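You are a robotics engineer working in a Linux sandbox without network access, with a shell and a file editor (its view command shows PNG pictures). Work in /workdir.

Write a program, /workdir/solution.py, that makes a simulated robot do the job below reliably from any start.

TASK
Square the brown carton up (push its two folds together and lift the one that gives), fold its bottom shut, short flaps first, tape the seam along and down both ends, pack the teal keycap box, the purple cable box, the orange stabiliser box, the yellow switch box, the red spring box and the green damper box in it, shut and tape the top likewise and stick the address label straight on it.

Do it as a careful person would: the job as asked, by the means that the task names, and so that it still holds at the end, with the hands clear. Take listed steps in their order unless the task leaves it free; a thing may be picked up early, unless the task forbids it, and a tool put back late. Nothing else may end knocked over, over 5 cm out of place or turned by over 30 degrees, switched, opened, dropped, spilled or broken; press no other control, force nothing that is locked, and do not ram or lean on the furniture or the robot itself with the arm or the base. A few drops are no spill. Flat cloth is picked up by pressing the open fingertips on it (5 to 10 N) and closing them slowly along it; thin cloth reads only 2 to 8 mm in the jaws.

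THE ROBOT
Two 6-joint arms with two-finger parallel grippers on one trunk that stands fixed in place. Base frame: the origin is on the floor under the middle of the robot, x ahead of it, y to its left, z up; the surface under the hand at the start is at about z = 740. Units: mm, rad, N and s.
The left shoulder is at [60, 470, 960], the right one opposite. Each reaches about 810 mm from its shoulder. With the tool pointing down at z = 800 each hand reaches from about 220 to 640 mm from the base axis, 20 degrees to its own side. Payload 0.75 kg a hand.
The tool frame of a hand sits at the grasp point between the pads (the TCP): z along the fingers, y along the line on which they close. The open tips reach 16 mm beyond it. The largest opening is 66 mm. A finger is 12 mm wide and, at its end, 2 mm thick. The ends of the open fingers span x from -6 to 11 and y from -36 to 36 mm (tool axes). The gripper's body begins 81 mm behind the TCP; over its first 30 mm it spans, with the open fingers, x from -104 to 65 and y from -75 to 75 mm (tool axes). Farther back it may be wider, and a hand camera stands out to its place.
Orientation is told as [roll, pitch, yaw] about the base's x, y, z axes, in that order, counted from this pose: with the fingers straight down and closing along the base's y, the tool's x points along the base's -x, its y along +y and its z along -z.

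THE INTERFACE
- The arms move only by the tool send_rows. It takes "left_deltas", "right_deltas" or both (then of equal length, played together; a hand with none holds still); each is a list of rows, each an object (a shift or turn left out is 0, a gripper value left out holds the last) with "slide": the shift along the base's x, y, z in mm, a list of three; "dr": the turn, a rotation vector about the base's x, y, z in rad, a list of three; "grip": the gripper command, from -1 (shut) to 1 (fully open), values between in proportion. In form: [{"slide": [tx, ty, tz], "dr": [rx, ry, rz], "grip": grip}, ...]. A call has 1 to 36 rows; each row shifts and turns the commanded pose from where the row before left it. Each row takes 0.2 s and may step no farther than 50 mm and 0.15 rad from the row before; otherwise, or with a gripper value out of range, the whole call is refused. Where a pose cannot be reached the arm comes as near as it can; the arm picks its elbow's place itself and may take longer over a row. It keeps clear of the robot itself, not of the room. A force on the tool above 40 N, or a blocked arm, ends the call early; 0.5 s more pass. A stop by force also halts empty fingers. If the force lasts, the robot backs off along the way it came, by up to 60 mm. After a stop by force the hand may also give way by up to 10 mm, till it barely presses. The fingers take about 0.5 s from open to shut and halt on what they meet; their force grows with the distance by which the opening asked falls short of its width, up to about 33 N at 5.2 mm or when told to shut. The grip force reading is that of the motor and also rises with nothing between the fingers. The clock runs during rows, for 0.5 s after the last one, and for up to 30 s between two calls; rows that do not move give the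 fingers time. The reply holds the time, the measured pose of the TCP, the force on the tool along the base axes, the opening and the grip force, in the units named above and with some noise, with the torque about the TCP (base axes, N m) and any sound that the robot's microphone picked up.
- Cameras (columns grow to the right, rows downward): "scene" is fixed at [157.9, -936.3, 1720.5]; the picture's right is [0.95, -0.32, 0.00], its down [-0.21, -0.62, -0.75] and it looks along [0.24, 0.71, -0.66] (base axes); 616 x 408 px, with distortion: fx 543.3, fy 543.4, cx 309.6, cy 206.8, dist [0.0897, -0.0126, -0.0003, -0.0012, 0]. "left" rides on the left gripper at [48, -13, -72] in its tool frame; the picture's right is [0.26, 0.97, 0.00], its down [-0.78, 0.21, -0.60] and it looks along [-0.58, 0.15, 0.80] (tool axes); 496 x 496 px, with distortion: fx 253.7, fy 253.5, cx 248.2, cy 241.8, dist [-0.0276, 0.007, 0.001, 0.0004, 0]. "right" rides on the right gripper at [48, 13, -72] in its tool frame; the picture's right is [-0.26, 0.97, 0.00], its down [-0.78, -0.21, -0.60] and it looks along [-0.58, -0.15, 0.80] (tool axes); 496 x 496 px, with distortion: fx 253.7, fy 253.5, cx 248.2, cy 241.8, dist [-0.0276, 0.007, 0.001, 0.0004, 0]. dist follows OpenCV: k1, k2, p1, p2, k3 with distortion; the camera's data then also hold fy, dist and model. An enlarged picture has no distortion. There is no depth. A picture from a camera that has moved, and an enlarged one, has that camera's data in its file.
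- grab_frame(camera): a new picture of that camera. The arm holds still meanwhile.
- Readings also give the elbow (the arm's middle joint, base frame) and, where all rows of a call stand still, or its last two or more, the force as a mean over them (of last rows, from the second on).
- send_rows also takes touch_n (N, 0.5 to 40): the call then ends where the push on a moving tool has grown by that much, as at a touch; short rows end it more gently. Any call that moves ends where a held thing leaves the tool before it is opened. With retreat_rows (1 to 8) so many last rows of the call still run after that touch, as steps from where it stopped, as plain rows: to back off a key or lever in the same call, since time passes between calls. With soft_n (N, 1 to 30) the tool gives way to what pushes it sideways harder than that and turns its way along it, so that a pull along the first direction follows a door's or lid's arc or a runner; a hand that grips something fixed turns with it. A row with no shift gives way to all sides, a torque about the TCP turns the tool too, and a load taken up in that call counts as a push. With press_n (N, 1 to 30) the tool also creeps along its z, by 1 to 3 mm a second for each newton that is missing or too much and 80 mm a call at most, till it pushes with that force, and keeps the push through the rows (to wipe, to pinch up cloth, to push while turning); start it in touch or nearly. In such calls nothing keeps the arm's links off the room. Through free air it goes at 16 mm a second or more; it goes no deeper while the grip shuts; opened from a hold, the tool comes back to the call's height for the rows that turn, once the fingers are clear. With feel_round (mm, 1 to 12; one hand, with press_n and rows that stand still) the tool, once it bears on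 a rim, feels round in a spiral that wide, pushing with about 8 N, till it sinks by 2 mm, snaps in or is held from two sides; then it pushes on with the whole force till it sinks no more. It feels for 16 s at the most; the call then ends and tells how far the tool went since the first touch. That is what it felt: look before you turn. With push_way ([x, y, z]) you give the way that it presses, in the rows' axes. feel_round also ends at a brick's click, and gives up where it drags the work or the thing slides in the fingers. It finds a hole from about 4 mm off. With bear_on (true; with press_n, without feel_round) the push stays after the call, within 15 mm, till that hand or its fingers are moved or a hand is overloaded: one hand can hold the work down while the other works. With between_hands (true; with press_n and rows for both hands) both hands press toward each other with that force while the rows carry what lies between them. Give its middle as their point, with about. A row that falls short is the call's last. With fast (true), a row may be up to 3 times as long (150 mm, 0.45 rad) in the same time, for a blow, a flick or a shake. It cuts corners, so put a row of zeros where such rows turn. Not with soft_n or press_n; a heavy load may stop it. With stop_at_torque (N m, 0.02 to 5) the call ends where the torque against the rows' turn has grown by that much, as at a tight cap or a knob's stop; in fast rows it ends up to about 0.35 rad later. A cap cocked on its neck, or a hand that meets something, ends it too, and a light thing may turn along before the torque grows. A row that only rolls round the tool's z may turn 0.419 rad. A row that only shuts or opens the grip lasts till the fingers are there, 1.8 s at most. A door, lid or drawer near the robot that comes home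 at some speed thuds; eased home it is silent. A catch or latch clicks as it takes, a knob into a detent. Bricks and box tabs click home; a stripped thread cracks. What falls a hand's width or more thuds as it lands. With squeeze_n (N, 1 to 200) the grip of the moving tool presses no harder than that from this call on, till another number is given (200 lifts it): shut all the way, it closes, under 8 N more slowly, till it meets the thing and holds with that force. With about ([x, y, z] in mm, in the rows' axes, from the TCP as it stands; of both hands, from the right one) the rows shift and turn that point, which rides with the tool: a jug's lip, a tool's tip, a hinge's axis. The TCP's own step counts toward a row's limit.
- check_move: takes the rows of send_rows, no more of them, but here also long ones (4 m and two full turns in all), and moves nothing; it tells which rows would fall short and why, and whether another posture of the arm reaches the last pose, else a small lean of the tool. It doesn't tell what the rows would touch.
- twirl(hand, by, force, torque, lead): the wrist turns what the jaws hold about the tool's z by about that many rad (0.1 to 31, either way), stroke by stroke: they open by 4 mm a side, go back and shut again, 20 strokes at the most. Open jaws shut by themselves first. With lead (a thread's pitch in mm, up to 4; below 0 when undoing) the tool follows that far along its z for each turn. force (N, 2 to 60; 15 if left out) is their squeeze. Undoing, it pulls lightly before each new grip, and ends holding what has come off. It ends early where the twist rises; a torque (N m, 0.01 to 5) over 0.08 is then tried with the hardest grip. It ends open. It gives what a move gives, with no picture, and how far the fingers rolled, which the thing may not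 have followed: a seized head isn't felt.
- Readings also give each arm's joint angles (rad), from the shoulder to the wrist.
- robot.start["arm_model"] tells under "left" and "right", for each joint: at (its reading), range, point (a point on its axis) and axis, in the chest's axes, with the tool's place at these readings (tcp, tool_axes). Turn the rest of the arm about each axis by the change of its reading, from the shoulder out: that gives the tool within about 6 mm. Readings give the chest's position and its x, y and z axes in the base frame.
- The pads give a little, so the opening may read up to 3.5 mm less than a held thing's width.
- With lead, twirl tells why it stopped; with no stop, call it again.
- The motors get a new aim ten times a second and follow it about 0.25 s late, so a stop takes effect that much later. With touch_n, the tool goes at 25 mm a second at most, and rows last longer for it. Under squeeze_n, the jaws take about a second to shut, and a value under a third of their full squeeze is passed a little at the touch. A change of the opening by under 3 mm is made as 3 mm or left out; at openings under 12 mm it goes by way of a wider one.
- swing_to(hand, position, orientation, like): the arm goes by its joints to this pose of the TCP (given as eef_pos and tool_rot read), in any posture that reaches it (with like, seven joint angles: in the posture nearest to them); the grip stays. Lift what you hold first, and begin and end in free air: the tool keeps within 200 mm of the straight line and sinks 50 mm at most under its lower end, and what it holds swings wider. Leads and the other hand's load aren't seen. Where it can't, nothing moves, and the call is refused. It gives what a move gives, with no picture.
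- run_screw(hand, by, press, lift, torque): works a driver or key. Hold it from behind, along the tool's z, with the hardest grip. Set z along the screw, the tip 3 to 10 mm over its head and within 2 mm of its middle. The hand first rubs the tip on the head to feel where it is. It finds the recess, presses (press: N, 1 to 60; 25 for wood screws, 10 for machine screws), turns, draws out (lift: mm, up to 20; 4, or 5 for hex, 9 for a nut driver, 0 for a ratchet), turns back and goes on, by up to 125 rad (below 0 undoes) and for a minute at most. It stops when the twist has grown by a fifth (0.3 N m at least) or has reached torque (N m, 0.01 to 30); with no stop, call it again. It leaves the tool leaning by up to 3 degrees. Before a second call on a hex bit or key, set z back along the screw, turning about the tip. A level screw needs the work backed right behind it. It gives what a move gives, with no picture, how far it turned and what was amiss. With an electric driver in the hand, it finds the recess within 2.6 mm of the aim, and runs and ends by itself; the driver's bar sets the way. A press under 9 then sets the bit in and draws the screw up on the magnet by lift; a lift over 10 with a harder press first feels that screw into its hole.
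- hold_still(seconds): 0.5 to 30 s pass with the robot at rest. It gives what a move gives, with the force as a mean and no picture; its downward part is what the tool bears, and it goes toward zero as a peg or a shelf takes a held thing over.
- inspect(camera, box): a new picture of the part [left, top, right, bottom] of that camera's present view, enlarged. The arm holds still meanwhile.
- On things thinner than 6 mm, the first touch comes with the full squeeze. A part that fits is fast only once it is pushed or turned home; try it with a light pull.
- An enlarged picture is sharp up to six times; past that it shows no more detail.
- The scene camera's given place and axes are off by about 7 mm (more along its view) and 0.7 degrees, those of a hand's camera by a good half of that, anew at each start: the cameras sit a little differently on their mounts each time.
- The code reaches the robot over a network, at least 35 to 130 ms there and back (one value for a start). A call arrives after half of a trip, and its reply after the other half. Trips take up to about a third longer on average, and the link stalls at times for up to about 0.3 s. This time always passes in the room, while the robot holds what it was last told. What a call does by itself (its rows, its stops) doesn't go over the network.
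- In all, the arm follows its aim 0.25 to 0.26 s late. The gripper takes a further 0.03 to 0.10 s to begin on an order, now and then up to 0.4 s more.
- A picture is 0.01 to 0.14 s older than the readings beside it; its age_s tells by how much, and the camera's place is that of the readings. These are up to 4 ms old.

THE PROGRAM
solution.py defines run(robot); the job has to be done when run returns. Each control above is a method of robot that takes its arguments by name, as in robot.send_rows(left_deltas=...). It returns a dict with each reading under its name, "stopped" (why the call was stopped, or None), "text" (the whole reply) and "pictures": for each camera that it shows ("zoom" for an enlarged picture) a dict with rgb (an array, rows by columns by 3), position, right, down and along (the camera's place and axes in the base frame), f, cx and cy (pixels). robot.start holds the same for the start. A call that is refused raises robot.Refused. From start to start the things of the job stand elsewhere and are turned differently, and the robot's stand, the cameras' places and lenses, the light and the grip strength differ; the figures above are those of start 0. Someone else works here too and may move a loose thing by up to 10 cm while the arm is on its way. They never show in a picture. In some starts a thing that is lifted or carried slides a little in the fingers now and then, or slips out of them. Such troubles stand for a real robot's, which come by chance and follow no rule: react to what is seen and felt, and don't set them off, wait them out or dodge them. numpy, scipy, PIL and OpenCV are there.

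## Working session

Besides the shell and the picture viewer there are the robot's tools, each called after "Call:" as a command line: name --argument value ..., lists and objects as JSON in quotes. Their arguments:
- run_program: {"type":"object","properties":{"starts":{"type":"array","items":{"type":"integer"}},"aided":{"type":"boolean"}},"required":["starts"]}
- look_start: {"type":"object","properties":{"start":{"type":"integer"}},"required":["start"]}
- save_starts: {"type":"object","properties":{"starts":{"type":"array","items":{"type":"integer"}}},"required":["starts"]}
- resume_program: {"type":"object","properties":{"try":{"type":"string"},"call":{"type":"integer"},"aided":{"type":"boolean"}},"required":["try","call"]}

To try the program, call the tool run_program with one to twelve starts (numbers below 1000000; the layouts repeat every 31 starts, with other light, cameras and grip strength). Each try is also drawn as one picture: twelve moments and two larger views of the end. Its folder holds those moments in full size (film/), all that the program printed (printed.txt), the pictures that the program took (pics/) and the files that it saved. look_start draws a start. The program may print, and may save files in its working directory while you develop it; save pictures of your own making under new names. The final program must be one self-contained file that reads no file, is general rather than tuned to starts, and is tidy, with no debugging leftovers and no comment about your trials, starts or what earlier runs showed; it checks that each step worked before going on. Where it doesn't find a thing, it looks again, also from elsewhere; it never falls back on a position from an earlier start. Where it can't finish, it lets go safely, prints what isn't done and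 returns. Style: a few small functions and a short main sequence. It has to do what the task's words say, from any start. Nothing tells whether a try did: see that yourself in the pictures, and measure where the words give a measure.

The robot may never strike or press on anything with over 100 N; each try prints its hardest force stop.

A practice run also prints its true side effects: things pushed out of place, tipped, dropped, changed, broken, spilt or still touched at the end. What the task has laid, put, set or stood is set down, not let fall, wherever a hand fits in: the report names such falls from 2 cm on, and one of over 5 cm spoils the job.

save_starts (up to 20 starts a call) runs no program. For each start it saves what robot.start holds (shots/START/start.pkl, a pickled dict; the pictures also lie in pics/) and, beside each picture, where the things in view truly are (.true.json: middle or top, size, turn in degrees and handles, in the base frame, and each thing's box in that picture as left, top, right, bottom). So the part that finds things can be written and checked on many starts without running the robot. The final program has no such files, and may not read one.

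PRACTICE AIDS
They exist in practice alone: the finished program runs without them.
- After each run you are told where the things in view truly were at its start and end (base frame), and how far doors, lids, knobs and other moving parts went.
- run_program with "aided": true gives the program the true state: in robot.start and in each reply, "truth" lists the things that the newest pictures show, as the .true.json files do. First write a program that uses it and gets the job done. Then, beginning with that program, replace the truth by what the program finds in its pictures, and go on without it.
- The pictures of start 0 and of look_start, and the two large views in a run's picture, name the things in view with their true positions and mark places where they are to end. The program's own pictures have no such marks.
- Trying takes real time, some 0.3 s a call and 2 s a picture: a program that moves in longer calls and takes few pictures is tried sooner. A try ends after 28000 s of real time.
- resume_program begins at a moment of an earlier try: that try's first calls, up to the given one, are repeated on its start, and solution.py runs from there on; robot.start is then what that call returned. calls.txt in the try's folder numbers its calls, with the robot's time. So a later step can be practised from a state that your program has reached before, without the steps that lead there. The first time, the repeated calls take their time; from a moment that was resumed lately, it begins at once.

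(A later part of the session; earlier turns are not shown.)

Call:
run_program --starts '[7,9,10,13,14]' --aided true

```text
start 7: the program ran to its end; ended at 1048 s after 401 calls; force stops 0; side effects: none; picture: runs/101_start7/film.png
truly, at the start (base frame, mm): brown carton middle [461.0, 85.0, 742.0], turned -93.0 degrees; teal keycap box middle [363.0, 301.0, 758.0], turned 54.0 degrees; brown carton inside top [419.0, 87.0, 823.0], turned -93.0 degrees; purple cable box middle [485.0, 293.0, 758.0], turned 18.0 degrees; orange stabiliser box middle [662.0, 217.0, 758.0], turned 53.0 degrees; yellow switch box middle [503.0, 447.0, 758.0], turned -92.0 degrees; red spring box middle [359.0, 441.0, 758.0], turned -173.0 degrees; green damper box middle [619.0, 433.0, 758.0], turned 0.0 degrees; address label middle [453.0, -418.0, 815.0], turned -86.0 degrees; brown carton back bottom flap middle [364.0, -70.0, 751.0], turned to 0.0 degrees (shut 90.0, open 0.0); brown carton right bottom flap middle [366.0, -105.0, 745.0], turned to -0.0 degrees (shut 90.0, open 0.0); brown carton front bottom flap middle [373.0, 90.0, 742.0], turned to 0.0 degrees (shut 90.0, open 0.0); brown carton left bottom flap middle [378.0, 124.0, 748.0], turned to 0.0 degrees (shut 90.0, open 0.0); brown carton back wall middle [453.0, -75.0, 751.0], turned to 178.0 degrees (shut 90.0, open 0.0); brown carton right wall middle [451.0, -110.0, 745.0], turned to 2.0 degrees (shut 90.0, open 0.0); brown carton left wall middle [463.0, 120.0, 748.0], turned to 2.0 degrees (shut 90.0, open 0.0)
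truly, at the end (base frame, mm): brown carton middle [340.0, -58.0, 790.0], turned 157.0 degrees; address label middle [377.0, -25.0, 840.0], turned -112.0 degrees; label feeder middle [481.0, -415.0, 777.0], turned -86.0 degrees
truly, parts that move: brown carton back bottom flap turns from 90 (shut) to 0 (open) degrees: 0 at the start, -1.8 to 90.3 on the way, 90 at the end; brown carton right bottom flap turns from 90 (shut) to 0 (open) degrees: -0 at the start, -0 to 149.4 on the way, 89.7 at the end; brown carton front bottom flap turns from 90 (shut) to 0 (open) degrees: 0 at the start, 0 to 90.3 on the way, 90 at the end; brown carton left bottom flap turns from 90 (shut) to 0 (open) degrees: 0 at the start, 0 to 148.8 on the way, 89.7 at the end; brown carton back wall turns from 90 (shut) to 0 (open) degrees: 178 at the start, 45 to 178 on the way, 91.7 at the end; brown carton right wall turns from 90 (shut) to 0 (open) degrees: 2 at the start, 2 to 135 on the way, 88.3 at the end; brown carton left wall turns from 90 (shut) to 0 (open) degrees: 2 at the start, 2 to 96.3 on the way, 88.3 at the end; brown carton right top flap turns from 90 (shut) to 0 (open) degrees: -0 at the start, -0 to 145.1 on the way, 89.9 at the end
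. -20.] skew 92 [-0. -1.  1.  1.] [0.8, 0.42] | err [-1.79  3.37  1.09] [0.03 0.03 0.9 ] skew 88 bb90 bt0 fb90 ft0 lb89
  497 == 9 turn the carton over done at call 187
  533   carton [366.  25. 792. -20.] skew 92 [-56.   0. -55.  -1.] [0.8, 0.63, 0.53, 0.33] | err [0.35 4.1  2.5 ] [ 0.1  -0.07  0.63] skew 88 bt-55 fb90 ft-56 rb89
  533 == 10 open it wide done at call 197
  549   carton [367.  26. 790. -20.] skew 92 [-57.  -1. -51.  -1.] [0.91] | err [0.89 4.99 0.32] [ 0.05 -0.01  0.34] skew 88 bt-55 ft-56
  564 == 11 pack the teal box done at call 213
  582   carton [369.  28. 790. -20.] skew 92 [-56.  -1. -50.  -1.] [0.9] | err [ 0.42  5.62 -0.5 ] [0.01 0.01 0.47] skew 87 bt-55 ft-56
  599 == 12 pack the purple box done at call 229
  644   carton [369.  29. 789. -20.] skew 92 [-57.  -1. -50.  -1.] [0.91] | err [ 1.39  6.22 -0.63] [-0.04  0.03  0.23] skew 88 ft-56
  658 == 13 pack the orange box done at call 260
  673   carton [374.  27. 789. -20.] skew 92 [-56.  -1. -49.  -1.] [0.94] | err [ 0.31  6.79 -1.25] [-0.24  0.3   1.21] skew 86 ft-56
  693 == 14 pack the yellow box done at call 277
  713   carton [375.  27. 789. -20.] skew 92 [-57.  -2. -49.  -1.] [0.92] | err [ 1.14  5.76 -0.98] [ 0.05 -0.01  0.52] skew 88 bt-55 ft-56 lt-1
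  732 == 15 pack the red box done at call 295
  752   carton [374.  27. 789. -20.] skew 92 [-56.  -2. -49.  -1.] [0.93]
  765 == 16 pack the green box done at call 312
  771   carton [374.  26. 791. -20.] skew 92 [-56.  -1. -54.  -1.] [0.75] | err [0.45 4.69 1.42] [-0.   -0.1   0.71] skew 87 bt-55 ft-56 lt-1 rb89
  853   carton [371.  19. 792. -22.] skew 92 [49. 92. 52. 92.] [0.95, 0.74, 0.67, 0.46] | err [-0.52  2.83  1.82] [ 0.01 -0.02  0.61] skew 88 bb90 bt51 fb90 ft48 lt88 rt88
  853 == 17 shut the top done at call 333
  872   carton [372.  19. 791. -22.] skew 91 [49. 92. 54. 92.] [0.96] | err [0.08 2.42 1.18] [ 0.09 -0.05  0.68] skew 88 bt51 lt88 rt88
  929    >> 360 heard: rip, snap, rip
  931    >> 361 heard: rip, snap
  940   carton [372.  21. 792. -22.] skew 91 [90. 92. 90. 92.] [0.87] | err [-0.27  4.    2.33] [ 0.02 -0.02  0.62] skew 88 bt90 ft90 lt90 rt90
  945 == 18 tape the top done at call 367
  958   gun put aside [ 0. 18.] -12
  958 == 19 put the tape gun back done at call 373
  968   note label [ 457. -416.  817.] err [ 6.3  -0.47  2.33] 0.9
  970   note label [ 456. -416.  817.] err [ 6.14 -0.55  2.31] 0.8
 1018 == 20 stick the label on done at call 393
 1048 == 21 smooth it down done at call 401
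 1048 END

start 9: the program ran to its end; ended at 1006 s after 447 calls; force stops 0; side effects: none; picture: runs/101_start9/film.png
truly, at the start (base frame, mm): brown carton middle [491.0, 56.0, 742.0], turned -91.0 degrees; teal keycap box middle [439.0, 377.0, 758.0], turned 175.0 degrees; brown carton inside top [449.0, 56.0, 823.0], turned -91.0 degrees; purple cable box middle [605.0, 246.0, 758.0], turned -55.0 degrees; orange stabiliser box middle [719.0, 221.0, 758.0], turned 3.0 degrees; yellow switch box middle [461.0, 303.0, 758.0], turned 75.0 degrees; red spring box middle [691.0, 366.0, 758.0], turned -70.0 degrees; green damper box middle [568.0, 365.0, 758.0], turned -76.0 degrees; address label middle [607.0, -487.0, 815.0], turned -82.0 degrees; brown carton left bottom flap middle [406.0, 92.0, 748.0], turned to 0.0 degrees (shut 90.0, open 0.0); brown carton front bottom flap middle [402.0, 57.0, 742.0], turned to 0.0 degrees (shut 90.0, open 0.0); brown carton left wall middle [491.0, 91.0, 748.0], turned to 2.0 degrees (shut 90.0, open 0.0); brown carton back bottom flap middle [400.0, -103.0, 751.0], turned to 0.0 degrees (shut 90.0, open 0.0); brown carton right bottom flap middle [404.0, -138.0, 745.0], turned to -0.0 degrees (shut 90.0, open 0.0); brown carton back wall middle [489.0, -104.0, 751.0], turned to 178.0 degrees (shut 90.0, open 0.0); brown carton left top flap middle [576.0, 90.0, 748.0], turned to 0.0 degrees (shut 90.0, open 0.0)
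truly, at the end (base frame, mm): brown carton middle [238.0, -56.0, 97.0], turned 72.0 degrees; address label middle [607.0, -487.0, 815.0], turned -82.0 degrees
truly, parts that move: brown carton left bottom flap turns from 90 (shut) to 0 (open) degrees: 0 at the start, 0 to 148.7 on the way, 89.7 at the end; brown carton front bottom flap turns from 90 (shut) to 0 (open) degrees: 0 at the start, 0 to 90.3 on the way, 90 at the end; brown carton left wall turns from 90 (shut) to 0 (open) degrees: 2 at the start, 2 to 96.8 on the way, 87.6 at the end; brown carton back bottom flap turns from 90 (shut) to 0 (open) degrees: 0 at the start, -2 to 90.3 on the way, 90.1 at the end; brown carton right bottom flap turns from 90 (shut) to 0 (open) degrees: -0 at the start, -0 to 149.5 on the way, 89.7 at the end; brown carton back wall turns from 90 (shut) to 0 (open) degrees: 178 at the start, 45 to 178 on the way, 92.4 at the end; brown carton left top flap turns from 90 (shut) to 0 (open) degrees: 0 at the start, 0 to 99.9 on the way, 89.8 at the end; brown carton right wall turns from 90 (shut) to 0 (open) degrees: 2 at the start, 2 to 135 on the way, 87.6 at the end
 -21.] skew 93 [-57.  -2. -46.  -0.] [0.87] | err [-6.06  6.52  1.38] [-0.01 -0.   -0.17] skew 88 bt-54 ft-57 lt0 rt0
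  660 == 14 pack the yellow box done at call 267
  697   carton [363.  37. 791. -20.] skew 93 [-57.  -2. -47.  -1.] [0.88] | err [-6.    6.47  1.37] [-0.13  0.08  0.04] skew 88 bb90 bt-53 ft-57 lt0 rt0
  710 == 15 pack the red box done at call 297
  725   carton [363.  36. 791. -20.] skew 93 [-57.  -2. -47.   0.] [0.85] | err [-4.83  6.51  1.36] [ 0.04  0.02 -0.02] skew 88 bt-53 ft-57 rt0
  738 == 16 pack the green box done at call 313
  742   carton [362.  36. 792. -20.] skew 93 [-57.  -1. -50.  -1.] [0.65] | err [-6.08  5.81  2.3 ] [ 0.01 -0.1   0.08] skew 88 bt-53 ft-57 lt0 rb89 rt0
  822   carton [365.  32. 792. -27.] skew 92 [49. 92. 54. 92.] [0.78, 0.62, 0.51, 0.34] | err [-7.49  4.79  2.02] [ 0.08 -0.05  0.2 ] skew 88 bt52 fb90 ft48 lt88 rt88
  822 == 17 shut the top done at call 334
  842   carton [366.  30. 790. -26.] skew 93 [48. 92. 53. 92.] [0.83] | err [-6.31  3.02  0.43] [0.02 0.05 0.91] skew 87 bt52 ft48 rt88
  863    >> 352 heard: rip, snap, rip
  874    >> 355 heard: snap, rip
  906 MISHAP at call 366 cut_tape:436 < tape:465
Mishap: the tape was not cut
  912    >> 368 heard: snap, thud, thud, thud, thud
  922   seat gun [-4.  0. -3.] [1. 6. 1.]
  929   gun put aside [0. 0.] -10
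  944   carton [366.  30. 790. -26.] skew 93 [48. 92. 53. 92.] [0.0, 0.0, 0.0, 0.0, 0.0, 0.0]
  944 MISHAP at call 387 see_carton:127 < recover:275
Mishap: the carton is not as it should be
  956   carton [366.  30. 790. -26.] skew 93 [48. 92. 53. 92.] [0.0, 0.0, 0.0, 0.0, 0.0, 0.0]
  956 MISHAP at call 399 see_carton:127 < recover:275
Mishap: the carton is not as it should be
  969   carton [366.  30. 790. -26.] skew 93 [48. 92. 53. 92.] [0.0, 0.0, 0.0, 0.0, 0.0, 0.0]
  969 MISHAP at call 411 see_carton:127 < recover:275
Mishap: the carton is not as it should be
  981   carton [366.  30. 790. -26.] skew 93 [48. 92. 53. 92.] [0.0, 0.0, 0.0, 0.0, 0.0, 0.0]
  981 MISHAP at call 423 see_carton:127 < recover:275
Mishap: the carton is not as it should be
  994   carton [366.  30. 790. -26.] skew 93 [48. 92. 53. 92.] [0.0, 0.0, 0.0, 0.0, 0.0, 0.0]
  994 MISHAP at call 435 see_carton:127 < recover:275
Mishap: the carton is not as it should be
 1006   carton [366.  30. 790. -26.] skew 93 [48. 92. 53. 92.] [0.0, 0.0, 0.0, 0.0, 0.0, 0.0]
 1006 MISHAP at call 447 see_carton:127 < recover:275
Mishap: the carton is not as it should be
 1006 GAVE UP tape the top

start 10: the program ran to its end; ended at 1002 s after 391 calls; force stops 0; side effects: none; picture: runs/101_start10/film.png
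truly, at the start (base frame, mm): brown carton middle [391.0, 120.0, 742.0], turned -80.0 degrees; teal keycap box middle [426.0, 497.0, 758.0], turned 143.0 degrees; brown carton inside top [350.0, 113.0, 823.0], turned -80.0 degrees; purple cable box middle [454.0, 362.0, 758.0], turned 29.0 degrees; orange stabiliser box middle [613.0, 200.0, 758.0], turned -87.0 degrees; yellow switch box middle [637.0, 325.0, 758.0], turned 108.0 degrees; red spring box middle [322.0, 490.0, 758.0], turned -46.0 degrees; green damper box middle [348.0, 299.0, 758.0], turned 107.0 degrees; address label middle [623.0, -355.0, 815.0], turned -95.0 degrees; brown carton back bottom flap middle [331.0, -53.0, 751.0], turned to 0.0 degrees (shut 90.0, open 0.0); brown carton back wall middle [419.0, -37.0, 751.0], turned to 178.0 degrees (shut 90.0, open 0.0); brown carton front bottom flap middle [304.0, 105.0, 742.0], turned to 0.0 degrees (shut 90.0, open 0.0); brown carton left top flap middle [469.0, 169.0, 748.0], turned to 0.0 degrees (shut 90.0, open 0.0); brown carton left bottom flap middle [302.0, 140.0, 748.0], turned to 0.0 degrees (shut 90.0, open 0.0); brown carton left wall middle [385.0, 155.0, 748.0], turned to 2.0 degrees (shut 90.0, open 0.0); brown carton back top flap middle [506.0, -22.0, 751.0], turned to 0.0 degrees (shut 90.0, open 0.0)
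truly, at the end (base frame, mm): brown carton middle [358.0, -59.0, 790.0], turned 155.0 degrees; address label middle [400.0, -31.0, 840.0], turned -115.0 degrees
truly, parts that move: brown carton back bottom flap turns from 90 (shut) to 0 (open) degrees: 0 at the start, -1.9 to 90.3 on the way, 90 at the end; brown carton back wall turns from 90 (shut) to 0 (open) degrees: 178 at the start, 45 to 178 on the way, 92.4 at the end; brown carton front bottom flap turns from 90 (shut) to 0 (open) degrees: 0 at the start, 0 to 90.3 on the way, 90 at the end; brown carton left top flap turns from 90 (shut) to 0 (open) degrees: 0 at the start, -1.8 to 100.1 on the way, 89.9 at the end; brown carton left bottom flap turns from 90 (shut) to 0 (open) degrees: 0 at the start, 0 to 148.9 on the way, 89.7 at the end; brown carton left wall turns from 90 (shut) to 0 (open) degrees: 2 at the start, 2 to 96.1 on the way, 87.6 at the end; brown carton back top flap turns from 90 (shut) to 0 (open) degrees: 0 at the start, -96.8 to 90.3 on the way, 90.1 at the end; brown carton front top flap turns from 90 (shut) to 0 (open) degrees: 0 at the start, -97.4 to 90.3 on the way, 90.2 at the end
] | err [-3.93  5.02  1.97] [ 0.07 -0.07  0.48] skew 88 bt-55 fb90 ft-56 rb89
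  502 == 10 open it wide done at call 189
  517   carton [368.  24. 790. -21.] skew 92 [-56.  -0. -53.  -1.] [0.86] | err [-3.53  5.84 -0.51] [-0.09  0.04  0.52] skew 88 ft-56
  532 == 11 pack the teal box done at call 205
  550   carton [372.  28. 788. -19.] skew 92 [-56.  -1. -51.  -1.] [0.93]
  559   seat purple [0. 0. 0.] [0. 0. 0.]
  569 == 12 pack the purple box done at call 222
  609   carton [372.  27. 788. -19.] skew 92 [-56.  -1. -50.  -1.] [0.94] | err [-3.21  6.38 -2.22] [-0.01  0.    0.59] skew 88 ft-56
  624 == 13 pack the orange box done at call 252
  642   carton [377.  26. 788. -19.] skew 92 [-56.  -1. -50.  -1.] [0.93] | err [-3.79  6.29 -2.29] [0.04 0.   0.95] skew 88 bt-55 ft-56
  662 == 14 pack the yellow box done at call 269
  678   carton [377.  26. 788. -19.] skew 92 [-56.  -3. -50.  -1.] [0.92] | err [-3.23  6.56 -2.13] [ 0.24 -0.06  0.75] skew 88 bt-55 fb90 ft-56 lt-1
  694 == 15 pack the red box done at call 285
  709   carton [377.  26. 788. -19.] skew 92 [-56.  -3. -50.  -1.] [0.94]
  724 == 16 pack the green box done at call 301
  730   carton [378.  26. 790. -19.] skew 92 [-57.  -2. -54.  -1.] [0.66] | err [-2.67  6.21 -0.31] [-0.   -0.08  0.52] skew 88 bt-55 ft-56 lt-1 rb89
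  810   carton [381.  20. 791. -25.] skew 92 [53. 92. 52. 92.] [0.8, 0.58, 0.53, 0.37] | err [-5.64  3.22  0.76] [ 0.02 -0.    0.76] skew 88 bb90 bt50 fb90 ft49 lt88 rt88
  810 == 17 shut the top done at call 322
  817   note gun [ 490. -208.  769.] err [5.47 1.05 0.  ] 1.1
  819   note gun [ 490. -207.  769.] err [5.68 1.68 0.  ] 1.1
  829   carton [382.  21. 792. -25.] skew 93 [48. 92. 53. 92.] [0.86] | err [-4.41  4.78  2.07] [0.13 0.   0.32] skew 88 bt50 fb90 ft49 lb89 lt88
  886    >> 349 heard: rip, snap, rip
  888    >> 350 heard: snap
  898   carton [387.  18. 793. -25.] skew 93 [90. 92. 90. 92.] [0.84] | err [-5.25  3.23  3.26] [ 0.02 -0.03  0.13] skew 88 bt90 ft90 lt90 rt90
  902 == 18 tape the top done at call 356
  914   gun put aside [0. 0.] -10
  914 == 19 put the tape gun back done at call 362
  924   note label [ 620. -350.  818.] err [6.61 1.38 2.92] 0.5
  926   note label [ 620. -350.  818.] err [6.57 1.6  2.75] 0.5
  944    >> 373 right hand out of reach, approached as far as the arm can: row 14 (row 14: the arm can't take that pose from this posture; short b
  972 == 20 stick the label on done at call 383
 1002 == 21 smooth it down done at call 391
 1002 END

start 13: the program ran to its end; ended at 947 s after 355 calls; force stops 0; side effects: none; picture: runs/101_start13/film.png
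truly, at the start (base frame, mm): brown carton middle [401.0, 7.0, 742.0], turned -79.0 degrees; teal keycap box middle [380.0, 252.0, 758.0], turned -84.0 degrees; brown carton inside top [359.0, 0.0, 823.0], turned -79.0 degrees; purple cable box middle [369.0, 403.0, 758.0], turned 115.0 degrees; orange stabiliser box middle [607.0, 263.0, 758.0], turned -126.0 degrees; yellow switch box middle [511.0, 309.0, 758.0], turned 151.0 degrees; red spring box middle [533.0, 415.0, 758.0], turned -70.0 degrees; green damper box middle [618.0, 371.0, 758.0], turned -49.0 degrees; address label middle [568.0, -482.0, 815.0], turned -76.0 degrees; brown carton left bottom flap middle [311.0, 26.0, 748.0], turned to 0.0 degrees (shut 90.0, open 0.0); brown carton front bottom flap middle [313.0, -9.0, 742.0], turned to 0.0 degrees (shut 90.0, open 0.0); brown carton left wall middle [394.0, 42.0, 748.0], turned to 2.0 degrees (shut 90.0, open 0.0); brown carton back bottom flap middle [342.0, -166.0, 751.0], turned to 0.0 degrees (shut 90.0, open 0.0); brown carton left top flap middle [478.0, 57.0, 748.0], turned to 0.0 degrees (shut 90.0, open 0.0); brown carton back wall middle [430.0, -150.0, 751.0], turned to 178.0 degrees (shut 90.0, open 0.0); brown carton front top flap middle [488.0, 24.0, 742.0], turned to 0.0 degrees (shut 90.0, open 0.0)
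truly, at the end (base frame, mm): brown carton middle [337.0, -54.0, 790.0], turned 156.0 degrees; address label middle [376.0, -29.0, 840.0], turned -115.0 degrees
truly, parts that move: brown carton left bottom flap turns from 90 (shut) to 0 (open) degrees: 0 at the start, 0 to 149 on the way, 89.7 at the end; brown carton front bottom flap turns from 90 (shut) to 0 (open) degrees: 0 at the start, 0 to 90.3 on the way, 90 at the end; brown carton left wall turns from 90 (shut) to 0 (open) degrees: 2 at the start, 2 to 96.7 on the way, 87.7 at the end; brown carton back bottom flap turns from 90 (shut) to 0 (open) degrees: 0 at the start, -1.7 to 90.3 on the way, 90 at the end; brown carton left top flap turns from 90 (shut) to 0 (open) degrees: 0 at the start, -0.4 to 100.1 on the way, 89.9 at the end; brown carton back wall turns from 90 (shut) to 0 (open) degrees: 178 at the start, 45 to 178 on the way, 92.3 at the end; brown carton front top flap turns from 90 (shut) to 0 (open) degrees: 0 at the start, -96.4 to 90.3 on the way, 90.2 at the end; brown carton back top flap turns from 90 (shut) to 0 (open) degrees: 0 at the start, -96.8 to 90.3 on the way, 90.1 at the end
2.  24. 791. -21.] skew 92 [1. 1. 2. 0.] [0.69, 0.31] | err [1.46 2.1  1.13] [0.02 0.03 0.1 ] skew 88 bb90 bt0 fb90 lb89
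  444 == 9 turn the carton over done at call 159
  450    >> 160 left hand out of reach, approached as far as the arm can: row 21 (row 21: the arm can't take that pose from this posture; short by
  481   carton [362.  25. 791. -20.] skew 92 [-57.   1. -56.  -0.] [0.65, 0.51, 0.48, 0.42] | err [2.77 3.02 1.34] [ 0.05 -0.08  0.53] skew 88 bt-55 fb90 ft-55 rb89
  481 == 10 open it wide done at call 169
  496   carton [362.  26. 789. -20.] skew 92 [-56.  -0. -53.  -1.] [0.85] | err [ 3.48  4.53 -1.59] [-0.24  0.27  0.51] skew 87 ft-55
  515 == 11 pack the teal box done at call 186
  532   carton [366.  32. 788. -19.] skew 92 [-55.  -1. -51.  -1.] [0.88] | err [ 2.64  4.7  -2.13] [-0.12  0.09  0.43] skew 88 bb90 bt-55 ft-55
  547 == 12 pack the purple box done at call 202
  562   carton [367.  30. 787. -19.] skew 92 [-55.  -1. -49.  -1.] [0.92] | err [ 2.84  4.3  -2.62] [ 0.02 -0.03  0.43] skew 88 bt-55 ft-55
  576 == 13 pack the orange box done at call 218
  591   carton [370.  29. 787. -19.] skew 92 [-55.  -1. -49.  -1.] [0.92] | err [ 3.11  4.54 -2.73] [-0.14  0.19  0.62] skew 88 bb90 bt-55 ft-55
  605 == 14 pack the yellow box done at call 234
  621   carton [371.  31. 787. -18.] skew 92 [-55.  -2. -50.  -1.] [0.91]
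  635 == 15 pack the red box done at call 250
  651   carton [371.  30. 787. -18.] skew 92 [-55.  -2. -50.  -1.] [0.92]
  663 == 16 pack the green box done at call 266
  669   carton [371.  30. 789. -18.] skew 92 [-56.  -1. -55.  -1.] [0.71] | err [ 2.83  4.63 -0.5 ] [-0.02 -0.11  0.47] skew 88 bt-55 ft-55 lt0 rb89
  750   carton [373.  22. 790. -23.] skew 92 [50. 92. 52. 92.] [0.78, 0.67, 0.56, 0.44] | err [1.57 1.55 0.24] [0.02 0.   0.66] skew 88 bb90 bt50 fb90 ft49 lt88 rt88
  750 == 17 shut the top done at call 287
  768   seat gun [ 1. -1.  0.] [ 1. -7. -0.]
  769   carton [372.  23. 790. -23.] skew 92 [49. 92. 53. 92.] [0.81] | err [0.9  1.93 0.37] [0.03 0.07 0.8 ] skew 87 bt50 ft49 rt88
  826    >> 314 heard: rip, snap, rip
  828    >> 315 heard: rip, snap
  838   carton [372.  23. 791. -25.] skew 93 [90. 92. 90. 92.] [0.77] | err [2.58 1.41 1.37] [ 0.01 -0.01 -0.17] skew 88 bt90 ft90 lt90 rt90
  842 == 18 tape the top done at call 321
  857   gun put aside [0. 0.] -10
  857 == 19 put the tape gun back done at call 327
  917 == 20 stick the label on done at call 347
  947 == 21 smooth it down done at call 355
  947 END

start 14: the program ran to its end; ended at 1069 s after 425 calls; force stops 0; side effects: none; picture: runs/101_start14/film.png
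truly, at the start (base frame, mm): brown carton middle [374.0, 60.0, 742.0], turned -65.0 degrees; teal keycap box middle [383.0, 344.0, 758.0], turned -88.0 degrees; brown carton inside top [336.0, 42.0, 823.0], turned -65.0 degrees; purple cable box middle [320.0, 235.0, 758.0], turned -17.0 degrees; orange stabiliser box middle [576.0, 87.0, 758.0], turned 33.0 degrees; yellow switch box middle [627.0, 394.0, 758.0], turned 146.0 degrees; red spring box middle [517.0, 306.0, 758.0], turned -78.0 degrees; green damper box middle [537.0, 218.0, 758.0], turned 156.0 degrees; address label middle [487.0, -463.0, 815.0], turned -100.0 degrees; brown carton back bottom flap middle [361.0, -122.0, 751.0], turned to 0.0 degrees (shut 90.0, open 0.0); brown carton front bottom flap middle [294.0, 23.0, 742.0], turned to 0.0 degrees (shut 90.0, open 0.0); brown carton left bottom flap middle [282.0, 56.0, 748.0], turned to 0.0 degrees (shut 90.0, open 0.0); brown carton right bottom flap middle [379.0, -153.0, 745.0], turned to -0.0 degrees (shut 90.0, open 0.0); brown carton back wall middle [441.0, -85.0, 751.0], turned to 178.0 degrees (shut 90.0, open 0.0); brown carton left wall middle [360.0, 92.0, 748.0], turned to 2.0 degrees (shut 90.0, open 0.0); brown carton right wall middle [456.0, -117.0, 745.0], turned to 2.0 degrees (shut 90.0, open 0.0)
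truly, at the end (base frame, mm): brown carton middle [332.0, -44.0, 790.0], turned 157.0 degrees; address label middle [372.0, -15.0, 840.0], turned -114.0 degrees; label feeder middle [514.0, -467.0, 777.0], turned -101.0 degrees; blue tape gun middle [451.0, -306.0, 769.0], turned 8.0 degrees
truly, parts that move: brown carton back bottom flap turns from 90 (shut) to 0 (open) degrees: 0 at the start, -2 to 90.3 on the way, 90 at the end; brown carton front bottom flap turns from 90 (shut) to 0 (open) degrees: 0 at the start, 0 to 90.3 on the way, 90 at the end; brown carton left bottom flap turns from 90 (shut) to 0 (open) degrees: 0 at the start, 0 to 149 on the way, 89.7 at the end; brown carton right bottom flap turns from 90 (shut) to 0 (open) degrees: -0 at the start, -0 to 149.4 on the way, 89.7 at the end; brown carton back wall turns from 90 (shut) to 0 (open) degrees: 178 at the start, 45 to 178 on the way, 92.4 at the end; brown carton left wall turns from 90 (shut) to 0 (open) degrees: 2 at the start, 2 to 95.8 on the way, 87.6 at the end; brown carton right wall turns from 90 (shut) to 0 (open) degrees: 2 at the start, 2 to 135 on the way, 87.6 at the end; brown carton left top flap turns from 90 (shut) to 0 (open) degrees: 0 at the start, 0 to 99.9 on the way, 89.9 at the end
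e carton over done at call 227
  564    >> 228 left hand out of reach, approached as far as the arm can: row 21 (row 21: the arm can't take that pose from this posture; short by
  594   carton [360.  25. 791. -21.] skew 92 [-55.   0. -56.  -1.] [0.8, 0.64, 0.55, 0.5] | err [ 4.2  -1.17  1.29] [ 0.07 -0.07 -0.11] skew 88 bt-55 fb90 ft-55 rb89
  594 == 10 open it wide done at call 237
  610   carton [360.  26. 789. -21.] skew 92 [-55.  -1. -51.  -1.] [0.93] | err [ 4.42 -0.44 -1.09] [ 0.04 -0.01 -0.34] skew 88 bt-55 ft-55
  628 == 11 pack the teal box done at call 254
  643   carton [364.  32. 788. -20.] skew 92 [-54.  -1. -50.  -1.] [0.94] | err [ 4.1  -0.49 -2.05] [ 0.   -0.08 -0.29] skew 88 bt-55 ft-54 rb89
  658 == 12 pack the purple box done at call 270
  672   carton [365.  31. 788. -20.] skew 92 [-55.  -1. -50.  -1.] [0.95]
  686 == 13 pack the orange box done at call 286
  706   carton [365.  31. 788. -20.] skew 92 [-55.  -2. -49.  -1.] [0.91]
  728 == 14 pack the yellow box done at call 304
  743   carton [366.  32. 788. -20.] skew 92 [-55.  -1. -49.  -1.] [0.93] | err [ 4.77 -0.15 -2.35] [ 0.05  0.01 -0.19] skew 88 bt-55 ft-55
  757 == 15 pack the red box done at call 320
  772   carton [366.  32. 788. -20.] skew 92 [-55.  -2. -49.  -1.] [0.9]
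  784 == 16 pack the green box done at call 336
  789   carton [365.  32. 790. -20.] skew 92 [-55.  -1. -54.  -0.] [0.8] | err [ 3.95 -0.69  0.05] [ 0.   -0.1  -0.18] skew 88 bt-55 ft-55 rb89
  870   carton [369.  27. 790. -23.] skew 92 [50. 92. 51. 92.] [0.89, 0.72, 0.65, 0.45] | err [ 3.66 -2.7  -0.01] [ 0.05 -0.06 -0.24] skew 88 bt50 fb90 ft49 lt88 rb89 rt88
  870 == 17 shut the top done at call 357
  877   note gun [ 445. -314.  769.] err [-7.24  0.4   0.  ] 0.2
  880   note gun [ 446. -312.  769.] err [-6.28  1.7   0.  ] 0.4
  888   seat gun [ 0. -2.  5.] [-0. -6.  0.]
  890   carton [370.  27. 791. -23.] skew 93 [50. 92. 52. 92.] [0.87] | err [ 4.36 -2.65  0.93] [ 0.01  0.05 -0.03] skew 88 bt50 ft49 rt88
  948    >> 385 heard: rip, snap
  959   carton [371.  27. 792. -24.] skew 93 [90. 92. 90. 92.] [0.72] | err [ 5.4  -3.15  1.95] [ 0.01  0.01 -0.63] skew 88 bt90 ft90 lt90 rt90
  963 == 18 tape the top done at call 391
  977 == 19 put the tape gun back done at call 397
  990   note label [ 486. -467.  816.] err [-7.13 -0.45  1.29] -0.6
  992   note label [ 486. -467.  816.] err [-7.18 -0.66  1.1 ] -0.8
 1039 == 20 stick the label on done at call 417
 1069 == 21 smooth it down done at call 425
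 1069 END
```

```bash
cd /workdir; wc -l src/*; cat runs/101_start9/printed.txt | tail -120
```

```text
      0 src/__pycache__
    410 src/a_core.py
    284 src/b_see.py
    126 src/c_things.py
    190 src/d_ways.py
    614 src/e_job.py
   1624 total
   24   note orange [711. 227. 752.] err [ 1.8  2.3 -5.8] -0.0
   24   note red [681. 372. 753.] err [-0.2  2.7 -5. ] -0.0
   24   note label [ 603. -483.  815.] err [5.6 0.7 0.3] 0.8
   24 == 0 look round done at call 21
   24 == 1 choose the places done at call 21
   68 == 2 make room done at call 35
   87   carton [412.  79. 826. -91.] skew 2 [0. 0. 0. 0.] [0.78, 0.26] | err [-8.44  4.9   2.93] [-0.19  0.06  0.24] skew 2 fb0
   97   feel right 3.1
  124   carton [415.  92. 827. -90.] skew 17 [0. 0. 0. 0.] [0.76, 0.19, 0.4] | err [-8.08  4.94  2.79] [-0.23 -0.    0.41] skew 18 fb0
  165   carton [416.   9. 827. -90.] skew 91 [ 0. -0.  0.  0.] [0.66, 0.19, 0.0, 0.0] | err [-8.25  4.18  3.03] [-0.07  0.02 -0.22] skew 90 
  165 == 3 square the carton up done at call 67
  190   carton [389.  18. 869. -90.] skew 89 [-2.  1.  0. -1.] [0.74, 0.0] | err [-7.28  2.6   1.81] [0.02 1.54 0.46] skew 88 bb0 fb0
  190 == 4 stand it on its top done at call 79
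  224   carton [390.  22. 870. -91.] skew 88 [-2. 92.  0. 92.] [0.69, 0.61, 0.61, 0.5] | err [-8.    5.28  2.76] [0.09 1.52 0.14] skew 88 bb0 fb0 lb88 rb89 rt0
  224 == 5 fold the short flaps done at call 88
  249   carton [383. -18. 871. -23.] skew 88 [ 0. 92. -0. 92.] [0.7, 0.0] | err [-6.29  4.87  2.35] [-0.01 -0.05 -0.44] skew 88 bb0 fb0 lb88 lt0 rb89
  282   carton [385. -18. 872. -23.] skew 89 [54. 92. 51. 92.] [0.69, 0.51, 0.55, 0.35] | err [-4.75  5.64  2.64] [ 0.07 -0.07 -0.36] skew 88 bb51 fb52 ft1 lb90 rb90
  282 == 6 fold the long flaps done at call 110
  302   carton [383. -20. 870. -22.] skew 89 [53. 92. 51. 92.] [0.69] | err [-6.51  3.41  1.24] [0.01 0.03 0.7 ] skew 88 bb51 fb52 lb90
  362    >> 138 heard: snap
  374   carton [379. -19. 870. -23.] skew 89 [90. 92. 90. 92.] [0.61, 0.62, 0.64] | err [-6.94  2.46  1.27] [-0.14 -0.01  0.8 ] skew 87 bb90 bt1 fb90 lb90 lt0 rb90
  377 == 7 tape the bottom done at call 146
  391   gun put aside [0. 0.] -10
  391 == 8 put the tape gun back done at call 152
  396    >> 153 left hand out of reach, approached as far as the arm can: row 21 (row 21: the arm can't take that pose from this posture; short by
  438   carton [358.  28. 791. -22.] skew 91 [ 0.  0. -3.  0.] [0.72, 0.34] | err [-8.63  4.47  1.05] [ 0.03  0.03 -0.02] skew 88 bb90 bt1 fb90 ft0 lb89 lt0 rt0
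  438 == 9 turn the carton over done at call 162
  480   carton [358.  29. 792. -21.] skew 92 [-56.  -0. -54.   1.] [0.6, 0.54, 0.33, 0.34, 0.59, 0.56, 0.33, 0.32, 0.71, 0.63, 0.52, 0.47] | err [-7.25  5.26  2.26] [ 0.07 -0.08  0.09] skew 88 bt-54 fb90 ft-57 lt0 rb89 rt0
  480 == 10 open it wide done at call 176
  497   carton [360.  31. 792. -21.] skew 92 [-57.  -1. -47.  -0.] [0.85] | err [-5.98  6.19  1.94] [-0.13  0.06 -0.04] skew 88 bb90 bt-54 ft-57 lt0 rt0
  510 == 11 pack the teal box done at call 192
  533   carton [363.  36. 791. -21.] skew 92 [-57.  -1. -46.  -0.] [0.89] | err [-6.06  6.19  1.54] [-0.13  0.06  0.11] skew 88 bb90 bt-54 ft-57 lt0 rt0
  558 == 12 pack the purple box done at call 210
  573 MISHAP at call 216 approach:161 < take:169 < carry:251 < pack:509 < <lambda>:599
Mishap: the left arm cannot reach [712. 227. 770.]
  580   carton [362.  36. 792. -21.] skew 92 [-57.  -1. -51.   0.] [0.62] | err [-6.21  6.59  1.9 ] [ 0.08 -0.14  0.14] skew 88 bt-54 fb90 ft-57 lt0 rb89 rt0
  620   carton [362.  36. 791. -21.] skew 92 [-57.  -1. -46.  -0.] [0.86] | err [-6.06  6.05  1.37] [-0.14  0.07 -0.03] skew 88 bb90 bt-54 ft-57 lt0 rt0
  633 == 13 pack the orange box done at call 251
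  647   carton [363.  36. 791. -21.] skew 93 [-57.  -2. -46.  -0.] [0.87] | err [-6.06  6.52  1.38] [-0.01 -0.   -0.17] skew 88 bt-54 ft-57 lt0 rt0
  660 == 14 pack the yellow box done at call 267
  697   carton [363.  37. 791. -20.] skew 93 [-57.  -2. -47.  -1.] [0.88] | err [-6.    6.47  1.37] [-0.13  0.08  0.04] skew 88 bb90 bt-53 ft-57 lt0 rt0
  710 == 15 pack the red box done at call 297
  725   carton [363.  36. 791. -20.] skew 93 [-57.  -2. -47.   0.] [0.85] | err [-4.83  6.51  1.36] [ 0.04  0.02 -0.02] skew 88 bt-53 ft-57 rt0
  738 == 16 pack the green box done at call 313
  742   carton [362.  36. 792. -20.] skew 93 [-57.  -1. -50.  -1.] [0.65] | err [-6.08  5.81  2.3 ] [ 0.01 -0.1   0.08] skew 88 bt-53 ft-57 lt0 rb89 rt0
  822   carton [365.  32. 792. -27.] skew 92 [49. 92. 54. 92.] [0.78, 0.62, 0.51, 0.34] | err [-7.49  4.79  2.02] [ 0.08 -0.05  0.2 ] skew 88 bt52 fb90 ft48 lt88 rt88
  822 == 17 shut the top done at call 334
  842   carton [366.  30. 790. -26.] skew 93 [48. 92. 53. 92.] [0.83] | err [-6.31  3.02  0.43] [0.02 0.05 0.91] skew 87 bt52 ft48 rt88
  863    >> 352 heard: rip, snap, rip
  874    >> 355 heard: snap, rip
  906 MISHAP at call 366 cut_tape:436 < tape:465
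Mishap: the tape was not cut
  912    >> 368 heard: snap, thud, thud, thud, thud
  922   seat gun [-4.  0. -3.] [1. 6. 1.]
  929   gun put aside [0. 0.] -10
  944   carton [366.  30. 790. -26.] skew 93 [48. 92. 53. 92.] [0.0, 0.0, 0.0, 0.0, 0.0, 0.0]
  944 MISHAP at call 387 see_carton:127 < recover:275
Mishap: the carton is not as it should be
  956   carton [366.  30. 790. -26.] skew 93 [48. 92. 53. 92.] [0.0, 0.0, 0.0, 0.0, 0.0, 0.0]
  956 MISHAP at call 399 see_carton:127 < recover:275
Mishap: the carton is not as it should be
  969   carton [366.  30. 790. -26.] skew 93 [48. 92. 53. 92.] [0.0, 0.0, 0.0, 0.0, 0.0, 0.0]
  969 MISHAP at call 411 see_carton:127 < recover:275
Mishap: the carton is not as it should be
  981   carton [366.  30. 790. -26.] skew 93 [48. 92. 53. 92.] [0.0, 0.0, 0.0, 0.0, 0.0, 0.0]
  981 MISHAP at call 423 see_carton:127 < recover:275
Mishap: the carton is not as it should be
  994   carton [366.  30. 790. -26.] skew 93 [48. 92. 53. 92.] [0.0, 0.0, 0.0, 0.0, 0.0, 0.0]
  994 MISHAP at call 435 see_carton:127 < recover:275
Mishap: the carton is not as it should be
 1006   carton [366.  30. 790. -26.] skew 93 [48. 92. 53. 92.] [0.0, 0.0, 0.0, 0.0, 0.0, 0.0]
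 1006 MISHAP at call 447 see_carton:127 < recover:275
Mishap: the carton is not as it should be
 1006 GAVE UP tape the topwc: src/__pycache__: Is a directory
```

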